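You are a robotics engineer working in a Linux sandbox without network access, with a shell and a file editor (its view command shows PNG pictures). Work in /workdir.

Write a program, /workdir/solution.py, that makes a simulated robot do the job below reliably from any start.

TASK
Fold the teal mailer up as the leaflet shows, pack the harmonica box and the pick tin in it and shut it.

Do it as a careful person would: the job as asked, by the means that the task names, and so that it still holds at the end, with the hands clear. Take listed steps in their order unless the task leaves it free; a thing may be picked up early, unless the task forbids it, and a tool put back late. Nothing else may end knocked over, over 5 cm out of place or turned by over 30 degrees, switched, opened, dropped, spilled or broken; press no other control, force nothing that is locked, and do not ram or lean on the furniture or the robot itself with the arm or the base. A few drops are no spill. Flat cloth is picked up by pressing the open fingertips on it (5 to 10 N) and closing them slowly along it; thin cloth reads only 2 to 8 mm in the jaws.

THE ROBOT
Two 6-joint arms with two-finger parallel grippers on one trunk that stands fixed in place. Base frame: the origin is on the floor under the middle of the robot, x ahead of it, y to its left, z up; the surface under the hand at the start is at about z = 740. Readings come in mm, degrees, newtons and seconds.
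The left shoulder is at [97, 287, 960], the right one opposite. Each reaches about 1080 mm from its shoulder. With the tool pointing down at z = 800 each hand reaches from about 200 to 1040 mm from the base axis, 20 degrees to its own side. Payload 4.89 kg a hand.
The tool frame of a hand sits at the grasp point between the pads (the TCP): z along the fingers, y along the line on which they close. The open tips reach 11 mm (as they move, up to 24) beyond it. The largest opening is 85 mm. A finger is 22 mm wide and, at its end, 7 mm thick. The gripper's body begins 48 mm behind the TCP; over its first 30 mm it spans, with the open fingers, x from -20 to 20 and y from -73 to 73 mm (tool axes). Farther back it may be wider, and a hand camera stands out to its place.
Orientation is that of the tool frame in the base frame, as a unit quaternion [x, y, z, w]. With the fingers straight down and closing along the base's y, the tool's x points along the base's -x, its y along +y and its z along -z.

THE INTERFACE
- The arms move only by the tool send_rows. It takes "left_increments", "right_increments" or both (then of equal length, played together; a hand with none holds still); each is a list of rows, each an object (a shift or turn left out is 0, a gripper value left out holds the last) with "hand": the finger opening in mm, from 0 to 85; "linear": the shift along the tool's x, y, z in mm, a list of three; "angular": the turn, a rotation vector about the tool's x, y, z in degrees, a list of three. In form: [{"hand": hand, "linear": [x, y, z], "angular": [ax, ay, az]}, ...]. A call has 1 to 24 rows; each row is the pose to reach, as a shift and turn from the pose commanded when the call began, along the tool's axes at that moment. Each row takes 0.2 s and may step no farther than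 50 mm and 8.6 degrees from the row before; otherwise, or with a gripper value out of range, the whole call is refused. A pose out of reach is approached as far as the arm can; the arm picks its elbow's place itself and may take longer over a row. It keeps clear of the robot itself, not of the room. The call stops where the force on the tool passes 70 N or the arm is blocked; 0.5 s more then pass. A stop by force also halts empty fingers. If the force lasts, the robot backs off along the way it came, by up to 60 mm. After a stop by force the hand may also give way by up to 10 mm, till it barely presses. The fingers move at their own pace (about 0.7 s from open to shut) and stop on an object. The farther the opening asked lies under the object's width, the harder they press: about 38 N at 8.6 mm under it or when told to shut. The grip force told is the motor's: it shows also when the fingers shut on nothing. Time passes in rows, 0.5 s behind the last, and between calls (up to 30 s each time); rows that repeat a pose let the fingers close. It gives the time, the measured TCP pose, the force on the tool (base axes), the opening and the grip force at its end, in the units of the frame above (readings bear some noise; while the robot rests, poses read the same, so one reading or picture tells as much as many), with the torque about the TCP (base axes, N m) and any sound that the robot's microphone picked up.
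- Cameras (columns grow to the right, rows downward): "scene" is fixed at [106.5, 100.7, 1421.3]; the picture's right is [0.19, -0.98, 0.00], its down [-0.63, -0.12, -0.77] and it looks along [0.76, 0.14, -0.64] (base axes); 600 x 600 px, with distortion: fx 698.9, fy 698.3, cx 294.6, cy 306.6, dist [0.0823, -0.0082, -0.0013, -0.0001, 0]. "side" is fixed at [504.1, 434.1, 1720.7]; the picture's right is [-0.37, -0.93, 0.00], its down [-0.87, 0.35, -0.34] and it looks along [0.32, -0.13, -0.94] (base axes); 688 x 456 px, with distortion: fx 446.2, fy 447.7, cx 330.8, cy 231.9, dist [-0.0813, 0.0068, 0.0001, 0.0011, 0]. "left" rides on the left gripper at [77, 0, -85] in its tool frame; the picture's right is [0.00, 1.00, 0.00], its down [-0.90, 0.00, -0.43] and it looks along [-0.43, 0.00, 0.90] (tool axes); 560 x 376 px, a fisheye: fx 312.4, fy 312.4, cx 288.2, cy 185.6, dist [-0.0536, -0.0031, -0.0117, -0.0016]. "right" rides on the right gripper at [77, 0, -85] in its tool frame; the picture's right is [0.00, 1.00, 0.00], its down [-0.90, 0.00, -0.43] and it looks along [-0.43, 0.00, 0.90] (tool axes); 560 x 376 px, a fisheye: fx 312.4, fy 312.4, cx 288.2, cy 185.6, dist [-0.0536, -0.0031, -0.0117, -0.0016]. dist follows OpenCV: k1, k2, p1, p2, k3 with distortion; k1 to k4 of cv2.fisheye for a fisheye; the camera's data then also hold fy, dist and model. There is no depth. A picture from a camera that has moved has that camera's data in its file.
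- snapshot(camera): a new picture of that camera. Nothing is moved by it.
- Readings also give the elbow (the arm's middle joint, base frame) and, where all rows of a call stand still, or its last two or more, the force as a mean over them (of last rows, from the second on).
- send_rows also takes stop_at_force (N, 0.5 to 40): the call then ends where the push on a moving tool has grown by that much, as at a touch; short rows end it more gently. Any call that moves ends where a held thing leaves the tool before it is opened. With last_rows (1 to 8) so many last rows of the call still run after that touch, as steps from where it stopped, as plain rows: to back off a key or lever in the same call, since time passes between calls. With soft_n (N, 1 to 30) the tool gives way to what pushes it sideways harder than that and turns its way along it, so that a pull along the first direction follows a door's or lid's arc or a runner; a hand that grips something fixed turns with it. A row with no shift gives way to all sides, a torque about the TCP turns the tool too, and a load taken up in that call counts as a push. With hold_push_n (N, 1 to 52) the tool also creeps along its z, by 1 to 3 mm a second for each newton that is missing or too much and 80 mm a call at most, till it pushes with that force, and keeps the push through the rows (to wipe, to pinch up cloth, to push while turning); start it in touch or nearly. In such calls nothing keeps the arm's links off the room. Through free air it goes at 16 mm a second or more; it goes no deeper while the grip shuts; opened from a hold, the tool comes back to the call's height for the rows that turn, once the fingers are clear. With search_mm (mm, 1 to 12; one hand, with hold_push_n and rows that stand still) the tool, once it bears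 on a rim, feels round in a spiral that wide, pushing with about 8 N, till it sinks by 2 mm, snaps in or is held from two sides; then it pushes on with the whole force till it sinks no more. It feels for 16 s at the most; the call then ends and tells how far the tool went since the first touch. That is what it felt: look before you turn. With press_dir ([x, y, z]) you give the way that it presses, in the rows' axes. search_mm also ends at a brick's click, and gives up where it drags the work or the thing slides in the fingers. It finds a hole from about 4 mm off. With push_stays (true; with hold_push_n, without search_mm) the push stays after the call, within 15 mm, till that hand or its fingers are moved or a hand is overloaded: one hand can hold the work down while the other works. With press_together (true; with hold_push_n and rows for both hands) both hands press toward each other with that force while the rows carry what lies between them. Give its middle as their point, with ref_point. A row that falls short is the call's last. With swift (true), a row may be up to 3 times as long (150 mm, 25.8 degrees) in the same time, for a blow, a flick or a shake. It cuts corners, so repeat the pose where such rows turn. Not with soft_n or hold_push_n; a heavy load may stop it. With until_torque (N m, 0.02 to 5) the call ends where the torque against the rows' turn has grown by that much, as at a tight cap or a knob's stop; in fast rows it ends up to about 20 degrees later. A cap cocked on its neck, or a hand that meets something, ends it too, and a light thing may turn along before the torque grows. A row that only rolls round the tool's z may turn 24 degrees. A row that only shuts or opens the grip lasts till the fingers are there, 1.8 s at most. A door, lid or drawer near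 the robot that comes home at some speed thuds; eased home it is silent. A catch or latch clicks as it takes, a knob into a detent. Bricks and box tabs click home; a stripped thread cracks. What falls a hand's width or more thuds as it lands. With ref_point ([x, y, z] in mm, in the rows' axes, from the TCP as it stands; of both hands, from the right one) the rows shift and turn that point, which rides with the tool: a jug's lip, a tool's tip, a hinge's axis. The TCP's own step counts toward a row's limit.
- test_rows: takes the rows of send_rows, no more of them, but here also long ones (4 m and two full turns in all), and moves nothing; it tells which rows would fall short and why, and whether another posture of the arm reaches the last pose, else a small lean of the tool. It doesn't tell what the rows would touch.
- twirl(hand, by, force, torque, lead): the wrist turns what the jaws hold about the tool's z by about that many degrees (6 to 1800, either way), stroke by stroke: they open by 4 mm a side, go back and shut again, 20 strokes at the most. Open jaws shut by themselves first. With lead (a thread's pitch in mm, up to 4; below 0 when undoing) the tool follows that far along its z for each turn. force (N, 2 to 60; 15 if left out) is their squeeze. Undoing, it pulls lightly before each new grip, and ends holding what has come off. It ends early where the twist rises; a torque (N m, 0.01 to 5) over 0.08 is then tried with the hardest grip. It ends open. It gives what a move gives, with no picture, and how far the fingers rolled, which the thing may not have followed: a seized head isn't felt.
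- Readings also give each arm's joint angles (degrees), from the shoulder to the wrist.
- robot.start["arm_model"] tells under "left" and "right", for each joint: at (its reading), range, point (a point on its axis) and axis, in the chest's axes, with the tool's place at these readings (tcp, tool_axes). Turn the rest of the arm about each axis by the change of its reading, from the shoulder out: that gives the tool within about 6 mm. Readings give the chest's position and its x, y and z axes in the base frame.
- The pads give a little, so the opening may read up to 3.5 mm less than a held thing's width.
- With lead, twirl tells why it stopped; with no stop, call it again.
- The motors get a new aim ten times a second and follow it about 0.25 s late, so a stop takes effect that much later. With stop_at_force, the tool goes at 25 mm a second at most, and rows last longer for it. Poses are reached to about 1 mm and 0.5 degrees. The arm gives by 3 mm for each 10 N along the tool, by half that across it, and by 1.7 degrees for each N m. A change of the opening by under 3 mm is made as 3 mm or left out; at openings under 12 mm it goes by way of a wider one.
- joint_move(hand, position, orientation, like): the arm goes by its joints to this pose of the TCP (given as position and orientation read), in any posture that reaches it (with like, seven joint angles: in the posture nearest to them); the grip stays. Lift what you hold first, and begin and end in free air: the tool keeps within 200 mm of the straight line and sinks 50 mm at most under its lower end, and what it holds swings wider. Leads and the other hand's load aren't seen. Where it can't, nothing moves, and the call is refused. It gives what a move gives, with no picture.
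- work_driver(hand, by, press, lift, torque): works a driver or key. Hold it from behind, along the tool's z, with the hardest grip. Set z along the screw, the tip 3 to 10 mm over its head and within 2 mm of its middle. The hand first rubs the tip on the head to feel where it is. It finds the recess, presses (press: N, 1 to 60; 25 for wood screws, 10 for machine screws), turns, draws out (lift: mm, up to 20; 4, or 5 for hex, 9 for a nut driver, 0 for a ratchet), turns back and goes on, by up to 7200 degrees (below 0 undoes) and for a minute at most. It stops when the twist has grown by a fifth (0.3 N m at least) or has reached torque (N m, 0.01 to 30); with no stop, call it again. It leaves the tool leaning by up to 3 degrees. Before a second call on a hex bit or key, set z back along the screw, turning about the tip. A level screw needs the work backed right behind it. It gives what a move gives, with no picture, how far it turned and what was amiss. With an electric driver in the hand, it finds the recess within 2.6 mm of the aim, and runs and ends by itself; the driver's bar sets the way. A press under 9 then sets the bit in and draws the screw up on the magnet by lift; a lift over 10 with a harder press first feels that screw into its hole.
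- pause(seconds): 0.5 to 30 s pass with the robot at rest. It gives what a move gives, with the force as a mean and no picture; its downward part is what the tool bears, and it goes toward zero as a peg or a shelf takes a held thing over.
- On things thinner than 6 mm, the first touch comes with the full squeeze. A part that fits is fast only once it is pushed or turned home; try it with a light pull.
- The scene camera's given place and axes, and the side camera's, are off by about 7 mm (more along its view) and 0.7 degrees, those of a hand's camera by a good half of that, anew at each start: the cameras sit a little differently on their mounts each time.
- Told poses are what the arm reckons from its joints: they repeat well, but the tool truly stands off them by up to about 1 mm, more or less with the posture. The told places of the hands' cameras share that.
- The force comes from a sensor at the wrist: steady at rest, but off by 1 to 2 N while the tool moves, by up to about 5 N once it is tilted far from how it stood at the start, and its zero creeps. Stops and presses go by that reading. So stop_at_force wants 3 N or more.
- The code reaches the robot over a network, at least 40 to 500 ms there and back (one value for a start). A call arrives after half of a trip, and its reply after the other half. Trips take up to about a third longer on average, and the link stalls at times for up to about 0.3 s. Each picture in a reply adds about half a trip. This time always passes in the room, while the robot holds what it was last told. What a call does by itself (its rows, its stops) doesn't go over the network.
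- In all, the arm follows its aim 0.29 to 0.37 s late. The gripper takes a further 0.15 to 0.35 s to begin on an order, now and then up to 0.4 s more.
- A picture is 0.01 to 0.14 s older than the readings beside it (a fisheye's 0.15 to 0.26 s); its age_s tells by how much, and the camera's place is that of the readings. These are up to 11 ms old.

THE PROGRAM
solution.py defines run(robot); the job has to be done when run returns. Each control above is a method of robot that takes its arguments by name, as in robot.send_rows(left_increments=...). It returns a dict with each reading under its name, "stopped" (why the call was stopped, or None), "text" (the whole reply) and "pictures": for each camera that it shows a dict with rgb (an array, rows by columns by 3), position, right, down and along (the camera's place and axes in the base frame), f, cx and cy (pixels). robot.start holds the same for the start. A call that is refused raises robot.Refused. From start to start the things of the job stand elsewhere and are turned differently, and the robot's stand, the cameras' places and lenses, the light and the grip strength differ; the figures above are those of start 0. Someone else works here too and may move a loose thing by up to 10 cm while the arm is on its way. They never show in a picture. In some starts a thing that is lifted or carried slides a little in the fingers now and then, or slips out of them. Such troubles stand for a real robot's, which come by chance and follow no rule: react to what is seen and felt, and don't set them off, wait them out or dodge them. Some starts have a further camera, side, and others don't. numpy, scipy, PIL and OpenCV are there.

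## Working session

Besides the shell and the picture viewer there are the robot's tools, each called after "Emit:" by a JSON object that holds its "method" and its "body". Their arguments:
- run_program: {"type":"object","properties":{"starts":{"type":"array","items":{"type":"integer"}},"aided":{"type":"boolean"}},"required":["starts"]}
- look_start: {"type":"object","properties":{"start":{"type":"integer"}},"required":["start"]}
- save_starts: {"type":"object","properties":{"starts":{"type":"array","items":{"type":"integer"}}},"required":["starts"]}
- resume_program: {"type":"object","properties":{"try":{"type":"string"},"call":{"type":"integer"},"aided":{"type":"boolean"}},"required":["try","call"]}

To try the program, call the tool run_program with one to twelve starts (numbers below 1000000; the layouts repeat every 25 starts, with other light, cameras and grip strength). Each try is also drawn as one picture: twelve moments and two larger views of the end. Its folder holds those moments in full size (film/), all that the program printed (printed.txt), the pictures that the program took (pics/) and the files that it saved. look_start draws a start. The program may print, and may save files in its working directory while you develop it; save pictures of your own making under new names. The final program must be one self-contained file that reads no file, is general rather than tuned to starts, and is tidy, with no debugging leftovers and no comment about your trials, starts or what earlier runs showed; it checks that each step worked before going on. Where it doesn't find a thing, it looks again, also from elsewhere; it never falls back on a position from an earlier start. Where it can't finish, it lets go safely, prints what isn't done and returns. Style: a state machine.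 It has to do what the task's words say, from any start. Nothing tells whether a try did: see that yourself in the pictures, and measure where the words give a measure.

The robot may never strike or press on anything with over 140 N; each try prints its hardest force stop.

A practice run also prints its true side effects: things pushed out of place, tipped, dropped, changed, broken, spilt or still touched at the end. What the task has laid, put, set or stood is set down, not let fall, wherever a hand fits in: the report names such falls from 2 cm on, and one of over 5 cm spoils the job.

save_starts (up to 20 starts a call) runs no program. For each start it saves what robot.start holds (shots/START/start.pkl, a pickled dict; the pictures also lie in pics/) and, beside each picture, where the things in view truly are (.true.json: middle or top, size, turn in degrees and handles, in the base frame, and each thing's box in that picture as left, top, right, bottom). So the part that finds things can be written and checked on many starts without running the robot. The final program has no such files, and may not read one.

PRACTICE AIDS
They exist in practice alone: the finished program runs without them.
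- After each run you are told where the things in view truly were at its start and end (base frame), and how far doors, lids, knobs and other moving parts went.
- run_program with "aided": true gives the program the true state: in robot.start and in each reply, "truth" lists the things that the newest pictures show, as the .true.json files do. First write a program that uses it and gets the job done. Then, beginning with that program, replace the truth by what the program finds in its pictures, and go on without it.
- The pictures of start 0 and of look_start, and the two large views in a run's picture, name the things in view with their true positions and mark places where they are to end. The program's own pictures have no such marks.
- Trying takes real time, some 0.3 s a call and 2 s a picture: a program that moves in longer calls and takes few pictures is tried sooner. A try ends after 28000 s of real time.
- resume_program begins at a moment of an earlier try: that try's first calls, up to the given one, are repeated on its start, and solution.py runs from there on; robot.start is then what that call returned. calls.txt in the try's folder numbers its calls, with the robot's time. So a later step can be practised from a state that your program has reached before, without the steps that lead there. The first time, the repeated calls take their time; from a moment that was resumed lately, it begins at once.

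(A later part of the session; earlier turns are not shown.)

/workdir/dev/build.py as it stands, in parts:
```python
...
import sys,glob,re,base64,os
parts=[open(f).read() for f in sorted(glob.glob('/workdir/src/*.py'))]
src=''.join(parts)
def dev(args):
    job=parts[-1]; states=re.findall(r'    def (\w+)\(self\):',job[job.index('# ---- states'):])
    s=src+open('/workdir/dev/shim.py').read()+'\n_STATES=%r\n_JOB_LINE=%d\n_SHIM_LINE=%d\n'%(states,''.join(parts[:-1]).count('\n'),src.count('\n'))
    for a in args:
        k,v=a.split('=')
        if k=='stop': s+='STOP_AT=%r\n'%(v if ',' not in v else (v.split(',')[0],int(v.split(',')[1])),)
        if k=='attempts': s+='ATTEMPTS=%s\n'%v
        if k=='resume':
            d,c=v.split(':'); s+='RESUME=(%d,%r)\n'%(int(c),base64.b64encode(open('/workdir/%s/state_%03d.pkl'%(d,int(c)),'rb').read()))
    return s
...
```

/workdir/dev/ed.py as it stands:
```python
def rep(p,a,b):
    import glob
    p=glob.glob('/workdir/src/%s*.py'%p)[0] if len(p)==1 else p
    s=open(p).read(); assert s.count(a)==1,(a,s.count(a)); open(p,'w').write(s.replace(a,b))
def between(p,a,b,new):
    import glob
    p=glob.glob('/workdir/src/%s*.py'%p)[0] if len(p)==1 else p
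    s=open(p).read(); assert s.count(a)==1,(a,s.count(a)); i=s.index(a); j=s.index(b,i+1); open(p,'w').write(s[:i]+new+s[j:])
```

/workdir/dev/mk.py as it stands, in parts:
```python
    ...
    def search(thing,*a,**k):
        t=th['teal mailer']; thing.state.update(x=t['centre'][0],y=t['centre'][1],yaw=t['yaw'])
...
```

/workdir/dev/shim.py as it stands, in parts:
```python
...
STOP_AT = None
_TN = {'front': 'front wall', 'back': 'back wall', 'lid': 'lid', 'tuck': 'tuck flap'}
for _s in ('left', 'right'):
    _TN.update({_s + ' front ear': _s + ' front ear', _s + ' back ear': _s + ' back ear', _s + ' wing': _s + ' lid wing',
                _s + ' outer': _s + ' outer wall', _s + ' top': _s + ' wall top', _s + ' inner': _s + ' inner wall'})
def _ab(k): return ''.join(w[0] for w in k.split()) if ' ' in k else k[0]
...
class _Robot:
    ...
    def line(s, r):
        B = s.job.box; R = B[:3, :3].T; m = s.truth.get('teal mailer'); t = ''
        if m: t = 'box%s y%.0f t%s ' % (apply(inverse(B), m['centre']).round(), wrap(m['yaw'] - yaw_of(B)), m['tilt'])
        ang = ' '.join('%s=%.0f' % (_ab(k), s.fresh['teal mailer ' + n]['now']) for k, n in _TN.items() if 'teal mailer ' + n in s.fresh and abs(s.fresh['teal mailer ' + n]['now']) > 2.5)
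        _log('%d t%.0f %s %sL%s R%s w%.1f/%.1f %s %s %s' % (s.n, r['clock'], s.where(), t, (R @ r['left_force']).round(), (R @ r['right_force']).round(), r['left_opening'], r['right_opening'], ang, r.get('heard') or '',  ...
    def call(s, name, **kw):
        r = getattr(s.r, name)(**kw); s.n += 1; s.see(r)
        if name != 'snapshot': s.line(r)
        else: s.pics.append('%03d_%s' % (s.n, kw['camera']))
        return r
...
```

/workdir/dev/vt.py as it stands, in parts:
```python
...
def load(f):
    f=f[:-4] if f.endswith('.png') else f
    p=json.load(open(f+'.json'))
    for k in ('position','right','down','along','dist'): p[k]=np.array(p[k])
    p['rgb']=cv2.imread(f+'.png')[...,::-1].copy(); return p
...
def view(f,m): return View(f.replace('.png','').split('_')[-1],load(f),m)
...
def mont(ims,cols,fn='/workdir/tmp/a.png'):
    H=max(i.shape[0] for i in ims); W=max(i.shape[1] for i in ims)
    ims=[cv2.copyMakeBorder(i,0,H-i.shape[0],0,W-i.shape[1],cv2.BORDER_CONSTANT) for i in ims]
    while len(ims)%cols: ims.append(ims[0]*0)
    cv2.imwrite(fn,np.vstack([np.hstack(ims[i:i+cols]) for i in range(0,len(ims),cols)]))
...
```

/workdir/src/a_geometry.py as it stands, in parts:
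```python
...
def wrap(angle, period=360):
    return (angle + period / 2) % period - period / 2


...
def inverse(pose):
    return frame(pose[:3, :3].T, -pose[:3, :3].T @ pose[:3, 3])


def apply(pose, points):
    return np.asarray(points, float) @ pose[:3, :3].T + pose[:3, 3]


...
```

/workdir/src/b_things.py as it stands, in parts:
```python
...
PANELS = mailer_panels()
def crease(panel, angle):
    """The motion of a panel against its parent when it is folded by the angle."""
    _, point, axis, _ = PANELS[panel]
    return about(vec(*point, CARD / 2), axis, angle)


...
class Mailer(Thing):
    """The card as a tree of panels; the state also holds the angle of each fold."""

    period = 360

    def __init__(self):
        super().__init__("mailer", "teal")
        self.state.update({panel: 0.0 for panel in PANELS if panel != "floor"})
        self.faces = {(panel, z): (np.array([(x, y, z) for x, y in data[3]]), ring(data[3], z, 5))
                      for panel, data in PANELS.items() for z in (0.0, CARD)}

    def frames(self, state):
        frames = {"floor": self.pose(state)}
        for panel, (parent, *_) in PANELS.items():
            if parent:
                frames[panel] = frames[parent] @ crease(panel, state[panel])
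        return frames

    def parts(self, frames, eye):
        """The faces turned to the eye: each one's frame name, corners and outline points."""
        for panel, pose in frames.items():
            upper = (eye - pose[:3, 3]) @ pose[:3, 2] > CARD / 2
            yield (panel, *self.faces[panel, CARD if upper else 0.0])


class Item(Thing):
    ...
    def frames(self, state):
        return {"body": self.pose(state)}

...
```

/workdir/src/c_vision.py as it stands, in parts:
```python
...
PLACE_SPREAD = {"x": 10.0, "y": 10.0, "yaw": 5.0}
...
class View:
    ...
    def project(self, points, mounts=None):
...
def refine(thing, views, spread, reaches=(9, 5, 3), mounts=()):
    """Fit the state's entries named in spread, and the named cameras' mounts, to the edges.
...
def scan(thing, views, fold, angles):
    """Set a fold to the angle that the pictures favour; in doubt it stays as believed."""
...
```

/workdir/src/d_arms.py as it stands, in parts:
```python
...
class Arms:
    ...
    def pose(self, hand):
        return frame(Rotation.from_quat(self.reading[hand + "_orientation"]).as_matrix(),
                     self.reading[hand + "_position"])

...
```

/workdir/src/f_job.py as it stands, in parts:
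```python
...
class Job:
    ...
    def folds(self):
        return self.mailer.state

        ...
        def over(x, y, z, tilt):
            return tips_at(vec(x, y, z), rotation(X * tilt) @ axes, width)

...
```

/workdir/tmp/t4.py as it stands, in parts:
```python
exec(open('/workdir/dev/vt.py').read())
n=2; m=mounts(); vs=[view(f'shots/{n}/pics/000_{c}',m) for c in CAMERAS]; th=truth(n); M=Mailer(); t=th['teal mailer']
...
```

View /workdir/runs/024_start2/film.png

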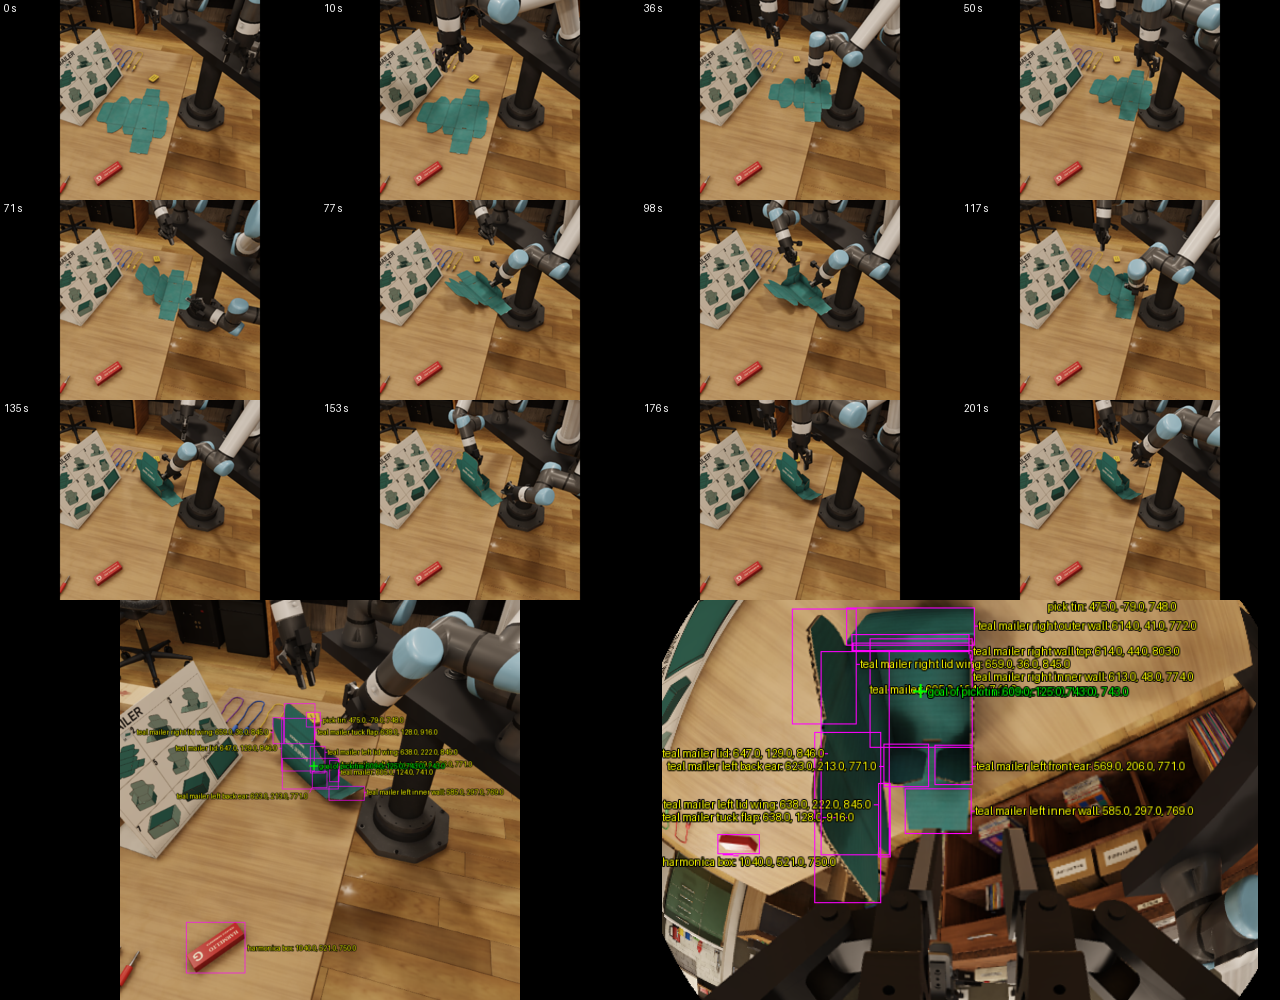

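```bash
cd /workdir; cut -c1-170 runs/016_start2/log.txt | sed 's/  */ /g' | head -22; cat > dev/lg.py <<'E'
"""lg.py RUN_START [from[:to]] [grep] : compact log; only angles that changed are shown"""
import sys,re,glob
d=glob.glob('/workdir/runs/%s_start%s'%tuple(sys.argv[1].split('_')))[0]
a,b=(sys.argv[2].split(':')+[''])[:2] if len(sys.argv)>2 else ('','')
a=int(a or 0); b=int(b or 9999); n=0; last={}; pat=sys.argv[3] if len(sys.argv)>3 else ''
for l in open(d+'/log.txt'):
    l=re.sub(r'(-?\d+)\.(?=[ \]])',r'\1',re.sub(r'\[ +','[',re.sub(' +',' ',l.rstrip()))).replace('-0 ','0 ').replace('-0]','0]')
    m=re.match(r'(\d+) t',l)
    if m:
        n=int(m.group(1))
        def f(k):
            name,v=k.group(1),int(k.group(2))
            if abs(last.get(name,0)-v)<=1: return ''
            last[name]=v; return k.group(0)
        l=re.sub(r' ([a-z]+)=(-?\d+)',f,l); l=re.sub(r'\w+:\d+>','',l)
    elif l.startswith('=='): n=int(l.split()[-1])
    l=l.replace('>check_mailer:97','').replace('>find_mailer:90','')
    if a<=n<=b and re.search(pat,l): print(l[:200])
E
python3 dev/lg.py 024_17 60:80; python3 dev/lg.py 024_21 50:82
```

```text
HEARD click
start t=73 box[0. 0. 1.] y0.0 t0 FL[ 0.9 -0.4 5. ] FR[-4.2 -0. 5.3] w3.1/0.0 bw=38 fw=89 lbe=1 rbe=89 rfe=89 riw=98 row=90 rwt2=81
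behind t=78 box[-0.9 -1.4 2. ] y0.0 t0 FL[-0.2 -1.4 1.5] FR[-1.3 0.1 2. ] w2.9/10.1 bw=38 fw=90 lbe=1 rfe=89 riw=98 row=90 rwt2=81
92 t=82 box[-0.7 0.5 7. ] y1.0 t3 FL[-4.3 -0.4 3. ] FR[3.8 2.8 0.9] w3.1/0.0 bw=82 fw=91 llw=1 low=3 l=8 rfe=89 rwt2=81 tf=2
100 t=83 box[-0.7 0.5 9. ] y2.0 t4 FL[-6.2 -1.8 5.3] FR[6.6 4.1 0.4] w3.1/0.5 bw=91 fw=91 llw=1 low=4 l=7 rfe=89 rwt2=81
off t=85 box[ 1.2 -0.7 5. ] y0.0 t3 FL[ 0.7 -1.4 5.7] FR[-1.4 2.1 0.4] w2.9/0.0 bw=88 fw=90 llw=1 low=3 rfe=89 riw=98 rwt2=81
R at t=89 box[ 1.2 -0.7 5. ] y0.0 t3 FL[ 1.9 -0.6 3.4] FR[-0.6 1.1 0.4] w2.9/24.7 bw=88 fw=90 llw=1 low=2 rbe=89 rfe=89 riw=98 row=90 rwt2=81
R holds t=91 box[ 1. -1.7 5. ] y0.0 t3 FL[ 1.8 -1.4 4.4] FR[-0.4 2. 0.6] w2.9/2.9 bw=88 fw=90 llw=1 low=2 rbe=89 rfe=89 riw=98 row=90 rwt2=81
L off t=96 box[ 0. -1.6 5. ] y0.0 t2 FL[ 0.4 -0.4 0.5] FR[0.1 1.5 1.2] w24.7/2.9 bw=88 fw=90 rbe=89 rfe=89 riw=98 row=90 rwt2=81
front ear t=100 box[ 1. -1.7 5. ] y0.0 t2 FL[-0.4 -0.4 0.3] FR[0.6 0.5 0.4] w0.0/2.9 bw=88 fw=90 lfe=153 llw=1 low=2 rbe=89 rfe=89 riw=98 row=90 rwt2=81
off t=101 box[ 0. -1.6 5. ] y0.0 t2 FL[ 1.1 -1.2 -0.1] FR[-0.5 0.8 0.3] w0.0/2.9 bw=88 fw=90 lfe=78 low=2 rbe=89 rfe=89 riw=98 row=90 rwt2=81
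behind t=103 box[ 1. -1.7 5. ] y0.0 t2 FL[-0.1 -1.1 0.8] FR[-0.6 1. 0.3] w0.0/2.9 bw=88 fw=90 llw=1 low=2 rbe=89 rfe=89 riw=98 row=90 rwt2=81
back ear t=106 box[ 1. -1.7 5. ] y0.0 t2 FL[-0.3 -2.3 0.1] FR[0.5 1.9 0.2] w0.0/3.1 bw=88 fw=90 lbe=150 lfe=78 llw=1 low=2 rbe=89 rfe=89 riw=98 row=90 rwt2=81
off t=107 box[ 1. -1.7 5. ] y0.0 t2 FL[ 1.2 -1.7 0.5] FR[-0.3 1. 0.2] w0.0/2.9 fw=90 lbe=76 lfe=78 llw=1 low=2 rbe=89 rfe=89 riw=98 row=90 rwt2=81
lifted t=109 box[ 2. -1.9 45. ] y0.0 t3 FL[ 0.5 -0.9 0.4] FR[-0.2 1.2 -0.6] w0.0/2.9 bw=88 fw=90 lfe=78 rbe=89 rfe=89 riw=98 row=90 rwt2=81
under t=110 box[ 1. -1.7 44. ] y0.0 t3 FL[ 0.2 -1.2 -0.9] FR[-0.6 1.4 0. ] w0.0/2.9 bw=88 fw=90 liw=1 low=3 lwt2=1 rbe=89 rfe=89 riw=98 row=90 rwt2=81
30 t=112 box[ 0. -1.6 5. ] y0.0 t2 FL[ 0.6 -1.4 -0.6] FR[0.1 1.2 1. ] w0.0/3.1 bw=88 fw=89 liw=10 low=24 lwt2=11 rbe=89 rfe=89 riw=98 row=90 rwt2=81
side up t=114 box[ 1. -1.7 5. ] y0.0 t2 FL[-0.1 -0.8 0.4] FR[0.7 0.5 0.9] w0.0/2.9 fw=89 lbe=89 lfe=89 liw=6 llw=1 low=88 lwt2=7 rbe=89 rfe=89 riw=98 row=90 rwt2=81
rolled t=118 box[ 0. -1.6 5. ] y0.0 t2 FL[ 0.4 -1. 0.9] FR[-1. 1.4 -0.1] w56.4/2.9 fw=90 lbe=90 lfe=90 liw=47 llw=1 low=90 lwt2=99 rbe=89 rfe=89 riw=98 row=90 rwt2=
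pinch30 t=119 box[ 0. -1.6 5. ] y0.0 t2 FL[ 1.7 -1.7 -0.4] FR[-1.9 1.5 0.4] w30.7/2.9 bw=87 fw=90 lbe=90 lfe=90 liw=56 low=90 lwt2=99 rbe=89 rfe=89 riw=98 row=90 rwt2
pinch18 t=120 box[-0.9 -1.4 4. ] y0.0 t2 FL[ 3. -0.8 1.7] FR[-2.9 2.1 -1.4] w21.1/3.1 fw=90 lbe=89 lfe=89 liw=82 llw=1 low=89 lwt2=85 rbe=89 rfe=89 riw=98 row=90 rwt2
pinch6 t=121 box[ 0. -1.6 4. ] y0.0 t2 FL[ 2.4 -0. 2. ] FR[-2.8 1.8 -1.1] w9.6/3.1 fw=90 lbe=90 lfe=90 liw=109 llw=1 low=90 lwt2=71 rbe=89 rfe=89 riw=98 row=90 rwt2=
60 t112 fold_ears:336 box[-1 0 2] y0 t0 L[-2 0 1] R[-3 -3 -1] w3.2/0.0 rfe=74
61 t117 fold_ears:336 box[-1 0 2] y0 t0 L[-2 -1 1] R[-2 -2 -1] w2.9/0.0 rbe=46
 see fold_ears:339 True 0.99 err[1.4 1.2] y-0.3 moved 2.2 rfe=31/74 rbe=61/46 0.3s
== raise_side side 1 call 64
65 t120 raise_side:355 box[1 1 2] y0 t0 L[-2 -1 1] R[-3 -2 -1] w2.9/0.0 f=50
66 t124 raise_side:356 box[1 1 2] y0 t0 L[-1 -1 1] R[-1 -2 -1] w2.9/0.0 f=62 b=36 rfe=87 rbe=86 ro=86 rt=8 ri=7
67 t126 raise_side:361 box[0 1 2] y0 t0 L[-1 1 1] R[-1 -2 -1] w3.2/0.0 f=91 rfe=89 rt=6
 see raise_side:364 True 0.98 err[0.7 0 ] y-0.3 moved 1.3 ro=87/87 0.3s
== lock_side side 1 call 70
71 t129 lock_side:375 box[1 0 2] y0 t0 L[-2 0 4] R[0 -2 -1] w2.9/55.7 rbe=90 ro=90 rt=14 ri=12
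72 t131 lock_side:376 box[1 0 1] y0 t0 L[-1 0 2] R[-1 0 1] w3.2/56.0 rbe=87 ro=87 rt=77 ri=68
73 t133 lock_side:379 box[1 0 2] y0 t0 L[-2 -1 2] R[2 -1 3] w3.2/30.7 ro=89 ri=78
74 t134 lock_side:379 box[2 0 2] y0 t0 L[-1 0 3] R[1 0 0] w3.2/18.9 rt=74 ri=94
75 t135 lock_side:379 box[1 0 2] y0 t0 L[-2 0 3] R[1 0 0] w3.2/9.1 rbe=89 rt=69 ri=111
76 t137 lock_side:382 box[1 0 1] y0 t0 L[-2 0 2] R[-1 0 1] w3.2/20.3 ri=102
77 t138 lock_side:383 box[2 0 2] y0 t0 L[0 0 2] R[0 -1 0] w3.2/20.3 rfe=87 rbe=58 ro=54 rt=42 ri=62
78 t140 lock_side:384 box[2 0 2] y0 t0 L[0 -1 2] R[-1 -2 0] w3.2/0.0 rbe=52 ro=47 rt=46 ri=67
79 t142 lock_side:386 box[2 0 2] y0 t0 L[-1 -1 2] R[-1 -1 -1] w3.2/0.0 rbe=50
80 t144 lock_side:386 box[2 0 2] y0 t0 L[-2 -1 3] R[-1 -1 -1] w3.2/0.0 ro=44 rt=44 ri=69
== fold_ears side 1 call 52
53 t90 hold_at:159 box[-3 67 2] y51 t0 L[-2 0 2] R[-1 -2 -1] w3.2/0.0 f=89
 see hold_at:162 True 0.98 err[0.7 0.3] y0.0 moved 0.2 b=38/38 0.2s
57 t94 fold_ears:333 box[1 0 2] y0 t0 L[1 2 4] R[-2 0 -2] w3.2/0.0
58 t98 fold_ears:336 box[1 -1 2] y0 t0 L[-2 2 4] R[-2 0 -1] w3.2/0.0 rfe=75
59 t103 fold_ears:336 box[1 -1 1] y0 t0 L[-3 1 3] R[-2 0 -1] w3.2/0.0 rbe=48
 see fold_ears:339 True 0.98 err[2.1 0.2] y-0.3 moved 1.8 rfe=80/75 rbe=53/48 0.4s
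== raise_side side 1 call 62
63 t106 raise_side:355 box[2 1 2] y0 t0 L[-2 -1 2] R[-2 0 -1] w2.9/0.0 f=48
64 t109 raise_side:356 box[2 2 2] y0 t0 L[-1 0 2] R[0 0 0] w2.9/0.0 f=59 b=36 rfe=87 rbe=86 ro=86 rt=9 ri=7
65 t111 raise_side:361 box[1 2 1] y0 t0 L[-2 2 2] R[0 0 -1] w3.2/0.0 f=89 rfe=89 ro=88 rt=6 ri=5
 see raise_side:364 True 0.98 err[1.8 -1.3] y-0.5 moved 3.6 ro=87/88 0.3s
== lock_side side 1 call 68
69 t114 lock_side:375 box[2 -2 2] y0 t0 L[-2 1 3] R[0 0 0] w3.2/56.3 rbe=90 ro=90 rt=16 ri=12
70 t116 lock_side:376 box[2 -2 1] y0 t0 L[-2 1 4] R[0 0 2] w3.2/57.0 rt=100 ri=41
71 t118 lock_side:379 box[2 -2 1] y0 t0 L[-1 0 4] R[3 1 1] w3.2/31.4 ri=52
72 t120 lock_side:379 box[3 -2 2] y0 t0 L[-1 1 3] R[2 0 0] w3.2/22.4 rt=94 ri=68
73 t121 lock_side:379 box[3 -2 1] y0 t0 L[0 2 3] R[1 -1 3] w3.2/14.7 rt=74 ri=99
!! SETBACK the doubled wall reads 14.7 mm
74 t123 let_go:173 box[0 -3 2] y0 t0 L[-1 1 0] R[1 -1 3] w22.7/9.3 rt=70 ri=110
75 t124 let_go:173 box[1 6 13] y-1 t14 L[-1 2 0] R[1 0 0] w22.7/29.4 f=70 rt=78 ri=101
76 t126 let_go:180 box[0 4 14] y-2 t16 L[-1 1 -1] R[1 0 0] w22.7/29.4
77 t128 let_go:180 box[-2 4 28] y-5 t35 L[-1 1 0] R[0 0 0] w22.7/29.4
== raise_side side 1 call 77
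78 t133 hover:64 box[-2 4 28] y-5 t35 L[-1 0 0] R[0 0 0] w85.1/84.8
 see hold_at:151 False 0.71 err[-2.5 4.3] y-5.5 moved 0.0 b=38/36 f=90/69 rfe=88/89 rbe=88/89 ro=87/89 rt=6/79 ri=6/100 1.5s
82 t137 hover:64 box[-2 4 28] y-5 t35 L[-1 0 0] R[0 0 0] w85.1/84.8
 see hold_at:151 False 0.70 err[-2.5 4.3] y-5.5 moved 0.0 b=38/36 f=90/69 rfe=88/89 rbe=88/89 ro=87/89 rt=6/79 ri=6/100 1.9s
```

```bash
cd /workdir; python3 dev/lg.py 024_13 17:62 'drag:221|see|=='; python3 dev/lg.py 024_17 17:50 'drag:221|see|==';  python3 dev/lg.py 024_21 17:40 'drag:221|see|=='
```

```text
== lay_at_edge side 1 call 17
 see lay_at_edge:271 True 1.00 err[0.9 0.1] y0.2 moved 0.3 0.1s
23 t48 drag:221 box[-28 138 2] y2 t0 L[0 0 0] R[0 1 0] w0.0/84.8
 see lay_at_edge:271 True 1.00 err[0.4 -0.1] y0.4 moved 19.0 0.1s
29 t62 drag:221 box[5 8 2] y28 t0 L[0 1 -1] R[0 0 1] w0.0/0.0
 see lay_at_edge:271 True 1.00 err[-0.4 -1.5] y-1.0 moved 13.3 0.2s
35 t75 drag:221 box[8 3 2] y23 t0 L[2 1 0] R[0 0 0] w0.0/0.0
 see lay_at_edge:271 True 1.00 err[0.3 -0.3] y0.3 moved 13.6 0.5s
41 t89 drag:221 box[9 2 2] y28 t0 L[2 0 -1] R[0 0 0] w0.0/0.0
 see lay_at_edge:271 True 1.00 err[0.1 -0.5] y-0.5 moved 11.3 0.2s
47 t103 drag:221 box[11 3 2] y35 t0 L[2 0 1] R[0 0 1] w0.0/0.0
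 see lay_at_edge:271 True 1.00 err[-0.7 0.4] y0.3 moved 6.8 0.2s
53 t116 drag:221 box[6 -13 2] y8 t0 L[1 -1 0] R[0 0 1] w0.0/0.0
 see lay_at_edge:271 True 1.00 err[-0.6 -0.1] y-0.2 moved 5.7 0.2s
== crease_back side 1 call 57
 see crease_back:300 True 0.99 err[-0.7 -0.2] y-0.2 moved 0.2 0.2s
== lay_at_edge side 1 call 18
 see lay_at_edge:271 True 0.99 err[-1.8 -0.2] y0.0 moved 0.3 0.2s
24 t46 drag:221 box[261 50 2] y6 t0 L[0 -1 0] R[0 0 0] w0.0/85.1
25 t47 drag:221 box[261 50 2] y6 t0 L[0 -1 0] R[0 0 0] w0.0/85.1
 see lay_at_edge:271 True 1.00 err[-1.1 -0.2] y0.4 moved 11.6 0.1s
31 t58 drag:221 box[12 3 1] y20 t0 L[0 -1 -1] R[1 -1 0] w0.0/0.0
 see lay_at_edge:271 True 1.00 err[-1.4 1 ] y0.2 moved 6.5 0.2s
37 t70 drag:221 box[4 -1 2] y5 t0 L[-1 0 0] R[1 -1 -1] w0.0/0.0
 see lay_at_edge:271 True 1.00 err[-1 0.2] y0.3 moved 1.6 0.2s
== crease_back side 1 call 41
 see crease_back:300 True 0.99 err[-1.1 -0.1] y0.3 moved 0.2 0.2s
== lay_at_edge side 1 call 17
 see lay_at_edge:271 True 1.00 err[0.4 0.9] y-0.0 moved 0.3 0.2s
23 t36 drag:221 box[172 -146 2] y5 t0 L[0 0 0] R[1 1 0] w0.0/85.1
 see lay_at_edge:271 True 1.00 err[0.7 0.4] y-0.4 moved 18.6 0.1s
29 t47 drag:221 box[6 -6 2] y-27 t0 L[-1 0 -1] R[0 1 -1] w0.0/0.0
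 see lay_at_edge:271 True 1.00 err[0.2 1.4] y-0.1 moved 4.4 0.1s
35 t58 drag:221 box[1 0 2] y-5 t0 L[0 0 -1] R[0 0 -1] w0.0/0.0
 see lay_at_edge:271 True 1.00 err[0.2 1.8] y-0.3 moved 1.3 0.2s
== crease_back side 1 call 39
 see crease_back:300 True 0.99 err[0.4 2 ] y-0.3 moved 0.3 0.2s
```

```bash
cd /workdir; grep -E "^7[2-8] " runs/024_start17/log.txt | sed 's/  */ /g'; grep -E "lock_side" runs/024_start13/log.txt | sed 's/  */ /g'| head -12;  python3 dev/lg.py 024_21 100:135 lock_side; grep -n "" runs/024_start17/calls.txt | sed -n 72,79p | cut -c1-220; ls runs/024_start17 runs/024_start17/film
```

```text
72 t131 lock_side:376 box[1. 0. 1.] y-0 t0 L[-1. -0. 2.] R[-1. -0. 1.] w3.2/56.0 f=91 b=36 rfe=89 rbe=87 ro=87 rt=77 ri=68 
73 t133 lock_side:379 box[1. 0. 2.] y-0 t0 L[-2. -1. 2.] R[ 2. -1. 3.] w3.2/30.7 f=91 b=36 rfe=89 rbe=88 ro=89 rt=76 ri=78 
74 t134 lock_side:379 box[ 2. -0. 2.] y-0 t0 L[-1. -0. 3.] R[1. 0. 0.] w3.2/18.9 f=91 b=36 rfe=89 rbe=88 ro=89 rt=74 ri=94 
75 t135 lock_side:379 box[1. 0. 2.] y-0 t0 L[-2. 0. 3.] R[ 1. -0. 0.] w3.2/9.1 f=91 b=36 rfe=89 rbe=89 ro=90 rt=69 ri=111 
76 t137 lock_side:382 box[1. 0. 1.] y-0 t0 L[-2. 0. 2.] R[-1. -0. 1.] w3.2/20.3 f=91 b=36 rfe=89 rbe=89 ro=89 rt=68 ri=102 
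77 t138 lock_side:383 box[ 2. -0. 2.] y-0 t0 L[-0. -0. 2.] R[ 0. -1. -0.] w3.2/20.3 f=92 b=36 rfe=87 rbe=58 ro=54 rt=42 ri=62 
78 t140 lock_side:384 box[ 2. -0. 2.] y-0 t0 L[-0. -1. 2.] R[-1. -2. -0.] w3.2/0.0 f=92 b=36 rfe=87 rbe=52 ro=47 rt=46 ri=67 
== lock_side side 1 call 86
87 t186 lock_side:375 box[-0. -1. 2.] y-0 t0 L[-5. -4. 4.] R[ 1. -0. 1.] w2.8/55.6 f=89 b=36 rfe=90 rbe=90 ro=90 rt=14 ri=12 
88 t189 lock_side:376 box[-0. -1. 2.] y-0 t0 L[-4. -6. 8.] R[-1. -1. 3.] w2.8/56.0 f=89 b=36 rfe=90 rbe=90 ro=90 rt=100 ri=45 
89 t191 lock_side:379 box[-0. -1. 2.] y-0 t0 L[-2. -4. 5.] R[-1. -1. 1.] w2.8/30.0 f=89 b=36 rfe=89 rbe=89 ro=90 rt=99 ri=54 
90 t194 lock_side:379 box[-1. -1. 2.] y-0 t0 L[-2. -2. 0.] R[-0. -0. 1.] w2.8/18.0 f=89 b=36 rfe=89 rbe=89 ro=90 rt=80 ri=99 stopped in row 3 (right hand): the held thing left the tool;
91 t196 lock_side:379 box[-1. -1. 2.] y-0 t0 L[-1. -2. 0.] R[ 0. -0. 0.] w2.8/18.0 f=89 b=36 rfe=89 rbe=89 ro=90 rt=80 ri=99 click 
92 t197 lock_side:379 box[-0. -1. 2.] y-0 t0 L[ 0. -3. -0.] R[-2. 0. 1.] w2.8/9.2 f=89 b=36 rfe=89 rbe=89 ro=90 rt=81 ri=99 
93 t199 lock_side:382 box[-1. -1. 2.] y-0 t0 L[-2. -2. -1.] R[1. 0. 0.] w2.8/20.4 f=89 b=36 rfe=89 rbe=89 ro=90 rt=81 ri=98 
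94 t201 lock_side:383 box[-1. -1. 2.] y-0 t0 L[-3. -2. -2.] R[-0. -1. 1.] w2.8/20.4 f=89 b=36 rfe=89 rbe=89 ro=90 rt=81 ri=98 
95 t203 lock_side:384 box[-1. -1. 2.] y-0 t0 L[-3. -2. -1.] R[0. 0. 1.] w2.8/0.0 f=89 b=36 rfe=89 rbe=89 ro=90 rt=81 ri=98 
96 t205 lock_side:386 box[-1. -1. 2.] y-0 t0 L[-2. -1. -2.] R[-0. 1. 1.] w2.8/0.0 f=89 b=36 rfe=89 rbe=89 ro=90 rt=82 ri=98 
97 t207 lock_side:393 box[-0. -1. 2.] y-0 t0 L[-2. -2. -2.] R[0. 1. 0.] w2.8/0.0 f=89 b=36 rfe=89 rbe=89 ro=90 rt=82 ri=98 
== lock_side side 1 call 112
113 t188 lock_side:375 box[3 -2 1] y0 t0 L[-1 1 4] R[-1 0 0] w3.2/56.0
114 t191 lock_side:376 box[3 -2 1] y0 t0 L[-1 1 4] R[0 0 0] w3.2/56.0
115 t192 lock_side:379 box[2 -2 1] y0 t0 L[-2 1 3] R[3 1 0] w2.9/30.7 click
116 t194 lock_side:379 box[2 -2 1] y0 t0 L[-2 1 2] R[4 1 0] w2.9/18.2
117 t195 lock_side:379 box[1 -2 1] y0 t0 L[-4 0 3] R[3 1 1] w2.9/9.6
118 t196 lock_side:382 box[2 -3 1] y0 t0 L[-2 0 4] R[0 0 0] w2.9/19.5
119 t198 lock_side:383 box[2 -3 1] y0 t0 L[-2 1 3] R[1 1 0] w2.9/19.5
120 t199 lock_side:384 box[2 -3 1] y0 t0 L[-2 1 4] R[0 0 0] w2.9/0.0
121 t201 lock_side:386 box[3 -3 2] y0 t0 L[0 1 5] R[0 0 0] w2.9/0.0 rt=83 ri=96
122 t202 lock_side:393 box[3 -3 2] y0 t0 L[-1 1 3] R[0 0 0] w2.9/0.0
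72:72 131.2 s send_rows
73:73 132.6 s send_rows
74:74 134.0 s send_rows
75:75 135.3 s send_rows
76:76 136.9 s send_rows
77:77 138.1 s send_rows
78:78 139.7 s send_rows
79:79 141.7 s send_rows
runs/024_start17:
calls.txt
film
film.png
log.txt
pics
printed.txt
sees.pkl
solution.py
state_000.pkl
state_009.pkl
state_018.pkl
state_041.pkl
state_054.pkl
state_064.pkl
state_070.pkl
state_085.pkl
state_106.pkl

runs/024_start17/film:
00_0s.png
01_17s.png
02_36s.png
03_59s.png
04_79s.png
05_91s.png
06_103s.png
07_124s.png
08_151s.png
09_182s.png
10_196s.png
11_222s.png
```

```bash
cd /workdir
python3 - <<'E'
exec(open('/workdir/dev/ed.py').read())
rep('b','''        self.state.update({panel: 0.0 for panel in PANELS if panel != "floor"})
''','''        self.state.update(dict.fromkeys(PANELS, 0.0))
''')
rep('b','''    """The card as a tree of panels; the state also holds the angle of each fold."""
''','''    """The card as a tree of panels; the state also holds the angle of each fold.

    The floor's angle tells how far the mailer has tipped over onto its back wall.
    """
''')
rep('b','''frames = {"floor": self.pose(state)}''','''frames = {"floor": self.pose(state) @ crease("back", -state["floor"])}''')
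rep('dev/shim.py',"_TN = {'front'","_TN = {'floor': 'xx', 'front'")
E
cat > dev/se.py <<'E'
"""offline replay of see_mailer: se.py RUN_START[,..] [v] [call]"""
import sys,glob,json,time,pickle
sys.path.insert(0,'/workdir/dev')
exec(''.join(open(f).read() for f in sorted(glob.glob('/workdir/src/*.py'))))
exec(open('/workdir/dev/vt.py').read().split('\n',2)[2])
_TN = {'front': 'front wall', 'back': 'back wall', 'lid': 'lid', 'tuck': 'tuck flap'}
for _s in ('left', 'right'):
    _TN.update({_s + ' front ear': _s + ' front ear', _s + ' back ear': _s + ' back ear', _s + ' wing': _s + ' lid wing',_s + ' outer': _s + ' outer wall', _s + ' top': _s + ' wall top', _s + ' inner': _s + ' inner wall'})
def ab(k): return ''.join(w[0] for w in k.split()) if ' ' in k else k[0:2] if k=='floor' else k[0]
def sees(tag,kind='mailer'):
    d='/workdir/runs/%s_start%s'%tuple(tag.split('_')); f=open(d+'/sees.pkl','rb'); out=[]
    files=sorted(glob.glob(d+'/pics/*.png')); files=[x for x in files if '/000_' not in x]
    calls=[l.split() for l in open(d+'/calls.txt')]; snaps=[int(c[0]) for c in calls if 'snapshot' in ' '.join(c)]
    while True:
        try: pics,name,before,folds,after,mounts,truth,where=pickle.load(f)
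        except EOFError: break
        if (name=='mailer')!=(kind=='mailer'): continue
        out.append(dict(dir=d,pics=pics,name=name,before={'floor':0.,**before} if name=='mailer' else before,folds=folds,after=after,mounts=mounts,truth=truth,where=where,files=files,snaps=snaps))
    return out
def views_of(s):
    fs=[]
    for p in s['pics']:
        f=s['dir']+'/pics/'+p+'.png'
        if f not in s['files']:
            n=int(p[:3]); own=s['snaps'][-len(s['files']):]; f=s['files'][own.index(n)]
        fs.append(f)
    return [view(f,s['mounts']) for f in fs]
class Stub(Job):
    def __init__(s,st): s.mailer=Mailer(); s.mailer.state=dict(st); s.holder=None; s.loose={}
def tv(s,k):
    if k=='floor': return s['truth']['teal mailer']['tilt']
    return round(s['truth'].get('teal mailer '+_TN[k],{}).get('now',-999))
def error(j,s):
    m=s['truth']['teal mailer']; F=j.mailer.frames(j.folds)['floor']
    return np.r_[apply(inverse(F),m['centre'])[:2],wrap(m['yaw']-j.folds['yaw'])]
E
cat > tmp/s1.py <<'E'
exec(open('/workdir/dev/se.py').read())
E=[]
for tag in sys.argv[1].split(','):
    for s in sees(tag):
        if s['truth']['teal mailer']['tilt']>3 or 'lay_at' in s['where']: continue
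        V=views_of(s); row=[]
        j=Stub(s['before']); row.append(error(j,s))
        for free in (0,2,4):
            j=Stub(s['before']); folds=s['folds'] or {}
            for fold,angles in folds.items(): scan(j.mailer,V,fold,angles)
            sp={**PLACE_SPREAD,**(dict.fromkeys([p for p in PANELS if p!='floor' and (j.folds[p]!=0 or p=='lid')],free) if free else {}),**dict.fromkeys(folds,8.)}
            refine(j.mailer,V,sp); row.append(error(j,s))
        E.append(row); print(tag,s['pics'][0],s['where'][:18],*row)
E=np.array(E); print(np.sqrt((E**2).mean(0)))
E
ls runs/024_start2/pics | head -20 | tr '\n' ' '; time python3 tmp/s1.py 024_2,024_17,024_21,024_13 | tail -60
```

```text
000_left.json 000_left.png 000_right.json 000_right.png 000_scene.json 000_scene.png 000_side.json 000_side.png 001_scene.json 001_scene.png 002_left.json 002_left.png 003_right.json 003_right.png 005_left.json 005_left.png 006_right.json 006_right.png 009_left.json 009_left.png 024_2 035_scene crease_back:300>ch [ 0.4 -0.5  0.5] [ 0.4 -0.1  0.4] [ 0.5 -0.2  0.4] [ 0.5 -0.2  0.4]
024_2 044_scene crease_back:316>ch [0.5 1.3 0.4] [0.3 0.6 0.7] [0.4 0.7 0.7] [0.4 0.7 0.7]
024_2 048_scene hold_at:162>check_ [-0.  -0.9  0. ] [ 0.  -0.6  0.1] [ 0.1 -0.7  0. ] [ 0.1 -0.6  0. ]
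024_2 054_scene fold_ears:339>chec [ 0.  -0.6  0.1] [ 0.5  0.3 -0.1] [ 0.5  0.  -0. ] [ 0.5 -0.  -0. ]
024_2 060_scene raise_side:364>che [-0.4  1.4 -0.1] [ 0.9 -2.3 -0.3] [ 0.9 -2.1 -0.4] [ 0.9 -2.  -0.3]
024_2 074_scene hold_at:162>check_ [ 2.5 -4.   0. ] [ 1.  -0.1  0.3] [ 0.9 -0.2  0.3] [ 0.9 -0.2  0.2]
024_2 080_scene raise_back:404>che [ 1.  -0.1  0.3] [2.3 1.3 0.5] [2.4 1.4 0.5] [2.3 1.4 0.5]
024_2 085_scene hold_at:162>check_ [1.2 2.4 0. ] [0.4 0.4 0.1] [0.4 0.5 0.1] [0.4 0.6 0.1]
024_2 092_scene change_hands:419>c [ 0.3 -0.6  0.1] [0.8 0.3 0.7] [0.9 0.5 0.5] [0.8 0.7 0.5]
024_2 098_scene fold_ears:339>chec [0.9 1.2 0.7] [ 0.6  0.4 -0. ] [0.7 1.  0.1] [0.7 1.  0.1]
024_2 104_scene raise_side:364>che [ 0.6  0.4 -0. ] [ 1.1 -0.6  0.2] [0.8 0.9 0.5] [1.  0.9 0.5]
024_2 112_scene hold_at:151>find_m [ 1.1 -0.6  0.2] [0.2 0.1 0.4] [0.1 0.  0.4] [-0.   0.1  0.4]
024_2 121_scene raise_side:364>che [ 1.2 -0.  -0.6] [ 2.1 -0.6 -0.8] [ 1.8  0.8 -0.5] [ 2.   0.8 -0.5]
024_17 043_scene crease_back:300>ch [-1.   0.2  0.3] [-1.1 -0.1  0.3] [-1.1 -0.1  0.3] [-1.1 -0.1  0.3]
024_17 052_scene crease_back:316>ch [-1.1  1.3 -0.7] [-1.2  1.3 -0.7] [-1.2  1.3 -0.7] [-1.2  1.3 -0.7]
024_17 056_scene hold_at:162>check_ [-0.4  1.5  0. ] [-0.6  0.2 -0.3] [-0.7  0.7 -0.2] [-0.6  0.7 -0.2]
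024_17 062_scene fold_ears:339>chec [-0.6  0.2 -0.3] [ 1.4  1.2 -0.3] [ 1.4  1.2 -0.1] [ 1.4  1.1 -0.1]
024_17 068_scene raise_side:364>che [ 0.4  1.3 -0.3] [ 0.7  0.  -0.3] [ 0.7  0.3 -0.2] [ 0.7  0.3 -0.2]
024_17 087_scene hold_at:151>find_m [ 4.5 21.7 -9.3] [-0.4  1.1 -0.2] [-0.4  1.2 -0.2] [-0.4  1.2 -0.2]
024_17 093_scene hold_at:162>check_ [0.6 1.4 0. ] [ 0.1  0.5 -0.2] [ 0.2  0.8 -0.2] [-0.3  0.  -0.4]
024_17 100_scene raise_side:364>che [-0.8  1.6 -0.2] [-0.1  0.4 -0.4] [-0.2  0.7 -0.4] [-0.1  0.8 -0.3]
024_21 041_scene crease_back:300>ch [ 0.2  1.8 -0.3] [ 0.4  2.  -0.3] [ 0.2  2.1 -0.3] [ 0.2  2.1 -0.3]
024_21 050_scene crease_back:316>ch [ 0.4  2.  -0.3] [0.  1.9 0.2] [0.1 2.  0.2] [0.1 2.  0.2]
024_21 054_scene hold_at:162>check_ [0.5 0.4 0. ] [0.7 0.3 0. ] [0.7 0.3 0. ] [0.6 0.3 0. ]
024_21 060_scene fold_ears:339>chec [ 0.6 -0.7  0. ] [-16.6  10.1  -8.1] [-16.8   9.4  -7.6] [-16.7   9.1  -7.5]
024_21 066_scene raise_side:364>che [ 1.4  2.3 -0.3] [ 1.8 -1.3 -0.5] [ 2.1 -1.2 -0.6] [ 2.1 -1.2 -0.6]
024_21 097_scene hold_at:151>find_m [21.5 40.6 -9.3] [15.1 25.1 -5.8] [15.6 25.1 -6.1] [15.3 24.9 -5.8]
024_21 103_scene hold_at:162>check_ [1.5 0.3 0. ] [8.7 2.9 5.6] [8.7 3.  5.7] [8.7 3.  5.7]
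024_21 110_scene raise_side:364>che [1.8 1.3 0.1] [ 3.2 -1.5 -0.4] [ 3.1 -1.5 -0.3] [ 3.1 -1.4 -0.3]
024_21 124_scene hold_at:162>check_ [ 2.5 -3.5  0. ] [0.1 1.1 0.4] [0.  1.1 0.4] [0.  1.1 0.4]
024_21 130_scene raise_back:404>che [ 0.1  1.1 -0.6] [-4.4  0.8 -0.6] [-5.1 -4.3 -2.4] [-4.5  0.8 -0.7]
024_21 135_scene hold_at:162>check_ [3.4 1.5 0. ] [ 0.6 -3.1 -1.1] [ 0.9 -3.4 -1.1] [ 1.  -3.2 -1. ]
024_21 142_scene change_hands:419>c [ 0.1 -0.  -0.1] [ 2.   0.3 -0.2] [ 1.9  0.8 -0.2] [ 1.9  0.7 -0.1]
024_21 148_scene fold_ears:339>chec [ 2.   0.3 -0.2] [ 2.1 -0.8 -0.8] [ 1.9 -0.7 -0.8] [ 1.9 -0.6 -0.8]
024_21 154_scene raise_side:364>che [ 2.1 -0.8 -0.8] [ 2.6 -1.3 -1.3] [ 1.9 -1.  -0.6] [ 1.9 -0.8 -0.7]
024_21 162_scene hold_at:151>find_m [ 2.6 -1.3 -1.3] [ 1.6 -0.9 -0.7] [ 1.4 -0.6 -0.6] [ 1.4 -0.4 -0.5]
024_21 171_scene raise_side:364>che [0.8 0.2 0.3] [1.  1.6 0.9] [1.2 0.4 0.5] [1.2 0.5 0.3]
024_13 059_scene crease_back:300>ch [-0.6 -0.1 -0.2] [-0.7 -0.2 -0.2] [-0.6 -0.2 -0.2] [-0.7 -0.2 -0.2]
024_13 068_scene crease_back:316>ch [-1.4  0.4 -0.2] [-1.3 -0.2  0. ] [-1.3 -0.1  0. ] [-1.2 -0.1  0. ]
024_13 072_scene hold_at:162>check_ [-0.5  0.4  0. ] [-9.3  5.4  0.9] [-10.9   5.8   0.7] [-9.1  5.5  0.8]
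024_13 078_scene fold_ears:339>chec [ 0.1 -0.2  0.2] [1.1 0.3 0. ] [ 0.2 -0.5 -0. ] [ 0.  -0.5 -0. ]
024_13 084_scene raise_side:364>che [0.2 1.4 0. ] [-0.1 -0.8 -0.1] [ 0.9 -0.9 -0.3] [ 0.8 -0.8 -0.2]
024_13 099_scene hold_at:162>check_ [-1.  -2.6  0. ] [ 3.  -4.4 -0.5] [ 3.4 -4.4 -0.2] [6.  0.7 0.7]
024_13 105_scene raise_back:404>che [-0.9 -0.1  0.2] [0.7 1.2 0.2] [0.6 1.2 0.2] [0.7 1.1 0.2]
024_13 110_scene hold_at:162>check_ [0.5 2.8 0. ] [-0.5 -2.5 -1.3] [-0.4 -2.4 -1.3] [-0.1 -2.3 -1.2]
024_13 117_scene change_hands:419>c [-1.2 -0.4 -0.3] [-0.5 -1.1  0.9] [-0.4  0.4 -0.1] [-0.4  0.4 -0.1]
024_13 123_scene fold_ears:339>chec [-0.5 -1.1  0.9] [-0.9 -4.4  0. ] [-2.1  2.3  3.1] [-2.6  2.2  2.2]
024_13 129_scene raise_side:364>che [-0.5 -0.8 -0.6] [-0.9 -0.1  0.3] [-1.   0.6 -0.2] [-1.   0.7 -0.2]
024_13 137_scene hold_at:151>find_m [-0.9 -0.1  0.3] [-0.7  0.5 -0.1] [-0.2 -0.2 -0.3] [-0.2 -0.  -0.3]
024_13 146_scene raise_side:364>che [ 0.3  0.4 -0.1] [-0.1  0.5  0.5] [-0.1  1.2  0. ] [-0.1  1.4 -0.1]
[[3.3 6.7 1.9]
 [3.9 4.2 1.7]
 [4.  4.1 1.7]
 [4.  4.  1.7]]
real	0m39.603s
user	0m39.343s
sys	0m0.335s
```

```bash
cd /workdir; ls runs/024_start21/pics/*.png | xargs -n1 basename | sed 's/.png//' | tr '\n' ' '; echo; grep snapshot runs/024_start21/calls.txt | awk '{printf "%s ",$1}'; head -12 runs/024_start21/calls.txt
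```

```text
000_left 000_right 000_scene 000_side 001_scene 002_left 003_right 005_left 006_right 009_left 010_right 011_scene 012_right 014_right 022_scene 023_left 024_right 029_scene 030_left 031_right 036_scene 037_left 038_right 043_scene 044_left 045_right 048_scene 049_left 050_right 060_scene 061_left 062_right 065_scene 066_left 067_right 072_scene 073_left 074_right 079_scene 080_left 081_right 095_scene 096_left 097_right 099_scene 100_left 101_right 103_scene 104_left 105_right 115_scene 116_left 117_right 122_scene 123_left 124_right 130_scene 131_left 132_right 145_scene 146_left 147_right 152_scene 153_left 154_right 157_scene 158_left 159_right 164_scene 165_left 166_right 171_scene 172_left 173_right 177_scene 178_left 179_right 185_scene 186_left 187_right 195_scene 196_left 197_right 
1 2 3 5 6 8 9 10 11 13 19 20 21 25 26 27 31 32 33 37 38 39 41 42 43 50 51 52 54 55 56 60 61 62 66 67 68 79 80 81 83 84 85 87 88 89 97 98 99 103 104 105 110 111 112 124 125 126 130 131 132 135 136 137 142 143 144 148 149 150 154 155 156 162 163 164 171 172 173 1 0.1 s snapshot
2 0.3 s snapshot
3 0.5 s snapshot
4 4.5 s send_rows
5 4.6 s snapshot
6 4.7 s snapshot
7 9.1 s send_rows
8 9.2 s snapshot
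9 9.4 s snapshot
10 10.6 s snapshot
11 10.8 s snapshot
12 14.6 s send_rows
```

```bash
cd /workdir; python3 - <<'E'
exec(open('/workdir/dev/ed.py').read())
between('dev/se.py',"        f=s['dir']+'/pics/'","        fs.append","""        own=s['snaps'][-len(s['files']):]; f=s['files'][own.index(int(p[:3]))]; assert f.endswith(p[4:]+'.png')
""")
E
sed -i 's/E.append(row); print/E.append(row); np.abs(np.array(row)[1:]).max()>1.8 and print/' tmp/s1.py; python3 tmp/s1.py 024_2,024_17,024_21,024_13 | tail -60
```

```text
024_2 060_scene raise_side:364>che [-0.4  1.4 -0.1] [ 0.9 -2.3 -0.3] [ 0.9 -2.1 -0.4] [ 0.9 -2.  -0.3]
024_2 080_scene raise_back:404>che [ 1.  -0.1  0.3] [2.3 1.3 0.5] [2.4 1.4 0.5] [2.3 1.4 0.5]
024_21 041_scene crease_back:300>ch [ 0.2  1.8 -0.3] [ 0.4  2.  -0.3] [ 0.2  2.1 -0.3] [ 0.2  2.1 -0.3]
024_21 050_scene crease_back:316>ch [ 0.4  2.  -0.3] [0.  1.9 0.2] [0.1 2.  0.2] [0.1 2.  0.2]
024_21 060_scene fold_ears:339>chec [ 0.6 -0.7  0. ] [ 2.1  0.2 -0.3] [ 2.  -0.2 -0.2] [ 1.9 -0.3 -0.1]
024_21 066_scene raise_side:364>che [ 1.4  2.3 -0.3] [ 1.8 -1.3 -0.5] [ 2.1 -1.2 -0.6] [ 2.1 -1.2 -0.6]
024_21 097_scene hold_at:151>find_m [21.5 40.6 -9.3] [15.1 25.1 -5.8] [15.6 25.1 -6.1] [15.3 24.9 -5.8]
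024_21 110_scene raise_side:364>che [1.8 1.3 0.1] [ 3.2 -1.5 -0.4] [ 3.1 -1.5 -0.3] [ 3.1 -1.4 -0.3]
024_21 130_scene raise_back:404>che [ 0.1  1.1 -0.6] [ 3.4  0.7 -0.4] [ 3.5  0.6 -0.4] [ 3.4  0.6 -0.4]
024_21 135_scene hold_at:162>check_ [3.4 1.5 0. ] [ 0.6 -3.1 -1.1] [ 0.9 -3.4 -1.1] [ 1.  -3.2 -1. ]
024_21 142_scene change_hands:419>c [ 0.1 -0.  -0.1] [ 2.   0.3 -0.2] [ 1.9  0.8 -0.2] [ 1.9  0.7 -0.1]
024_21 148_scene fold_ears:339>chec [ 2.   0.3 -0.2] [ 2.1 -0.8 -0.8] [ 1.9 -0.7 -0.8] [ 1.9 -0.6 -0.8]
024_21 154_scene raise_side:364>che [ 2.1 -0.8 -0.8] [ 2.6 -1.3 -1.3] [ 1.9 -1.  -0.6] [ 1.9 -0.8 -0.7]
024_13 110_scene hold_at:162>check_ [0.5 2.8 0. ] [-0.5 -2.5 -1.3] [-0.4 -2.4 -1.3] [-0.1 -2.3 -1.2]
[[3.3 6.7 1.9]
 [2.5 3.7 1. ]
 [2.5 3.7 0.9]
 [2.5 3.7 0.9]]
```

```bash
cd /workdir; cat > tmp/s2.py <<'E'
exec(open('/workdir/dev/se.py').read())
ims=[]
for a in sys.argv[1:]:
    tag,c=a.split(':')
    s=[s for s in sees(tag) if int(s['pics'][0][:3])==int(c)][0]
    V=views_of(s); j=Stub({'floor':0,**s['after']})
    for v in V:
        im=over(v,j.mailer,1); p=v.project(apply(j.box,(0,30,40)))
        if v.camera=='scene':
            x,y=np.clip(p,(150,100),(450,500)).astype(int); im=cv2.resize(im[y-100:y+100,x-150:x+150],(560,376))
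        ims.append(im)
mont(ims,3)
E
python3 tmp/s2.py 024_2:60 024_21:130 024_21:135
```

```text
(no output)
```

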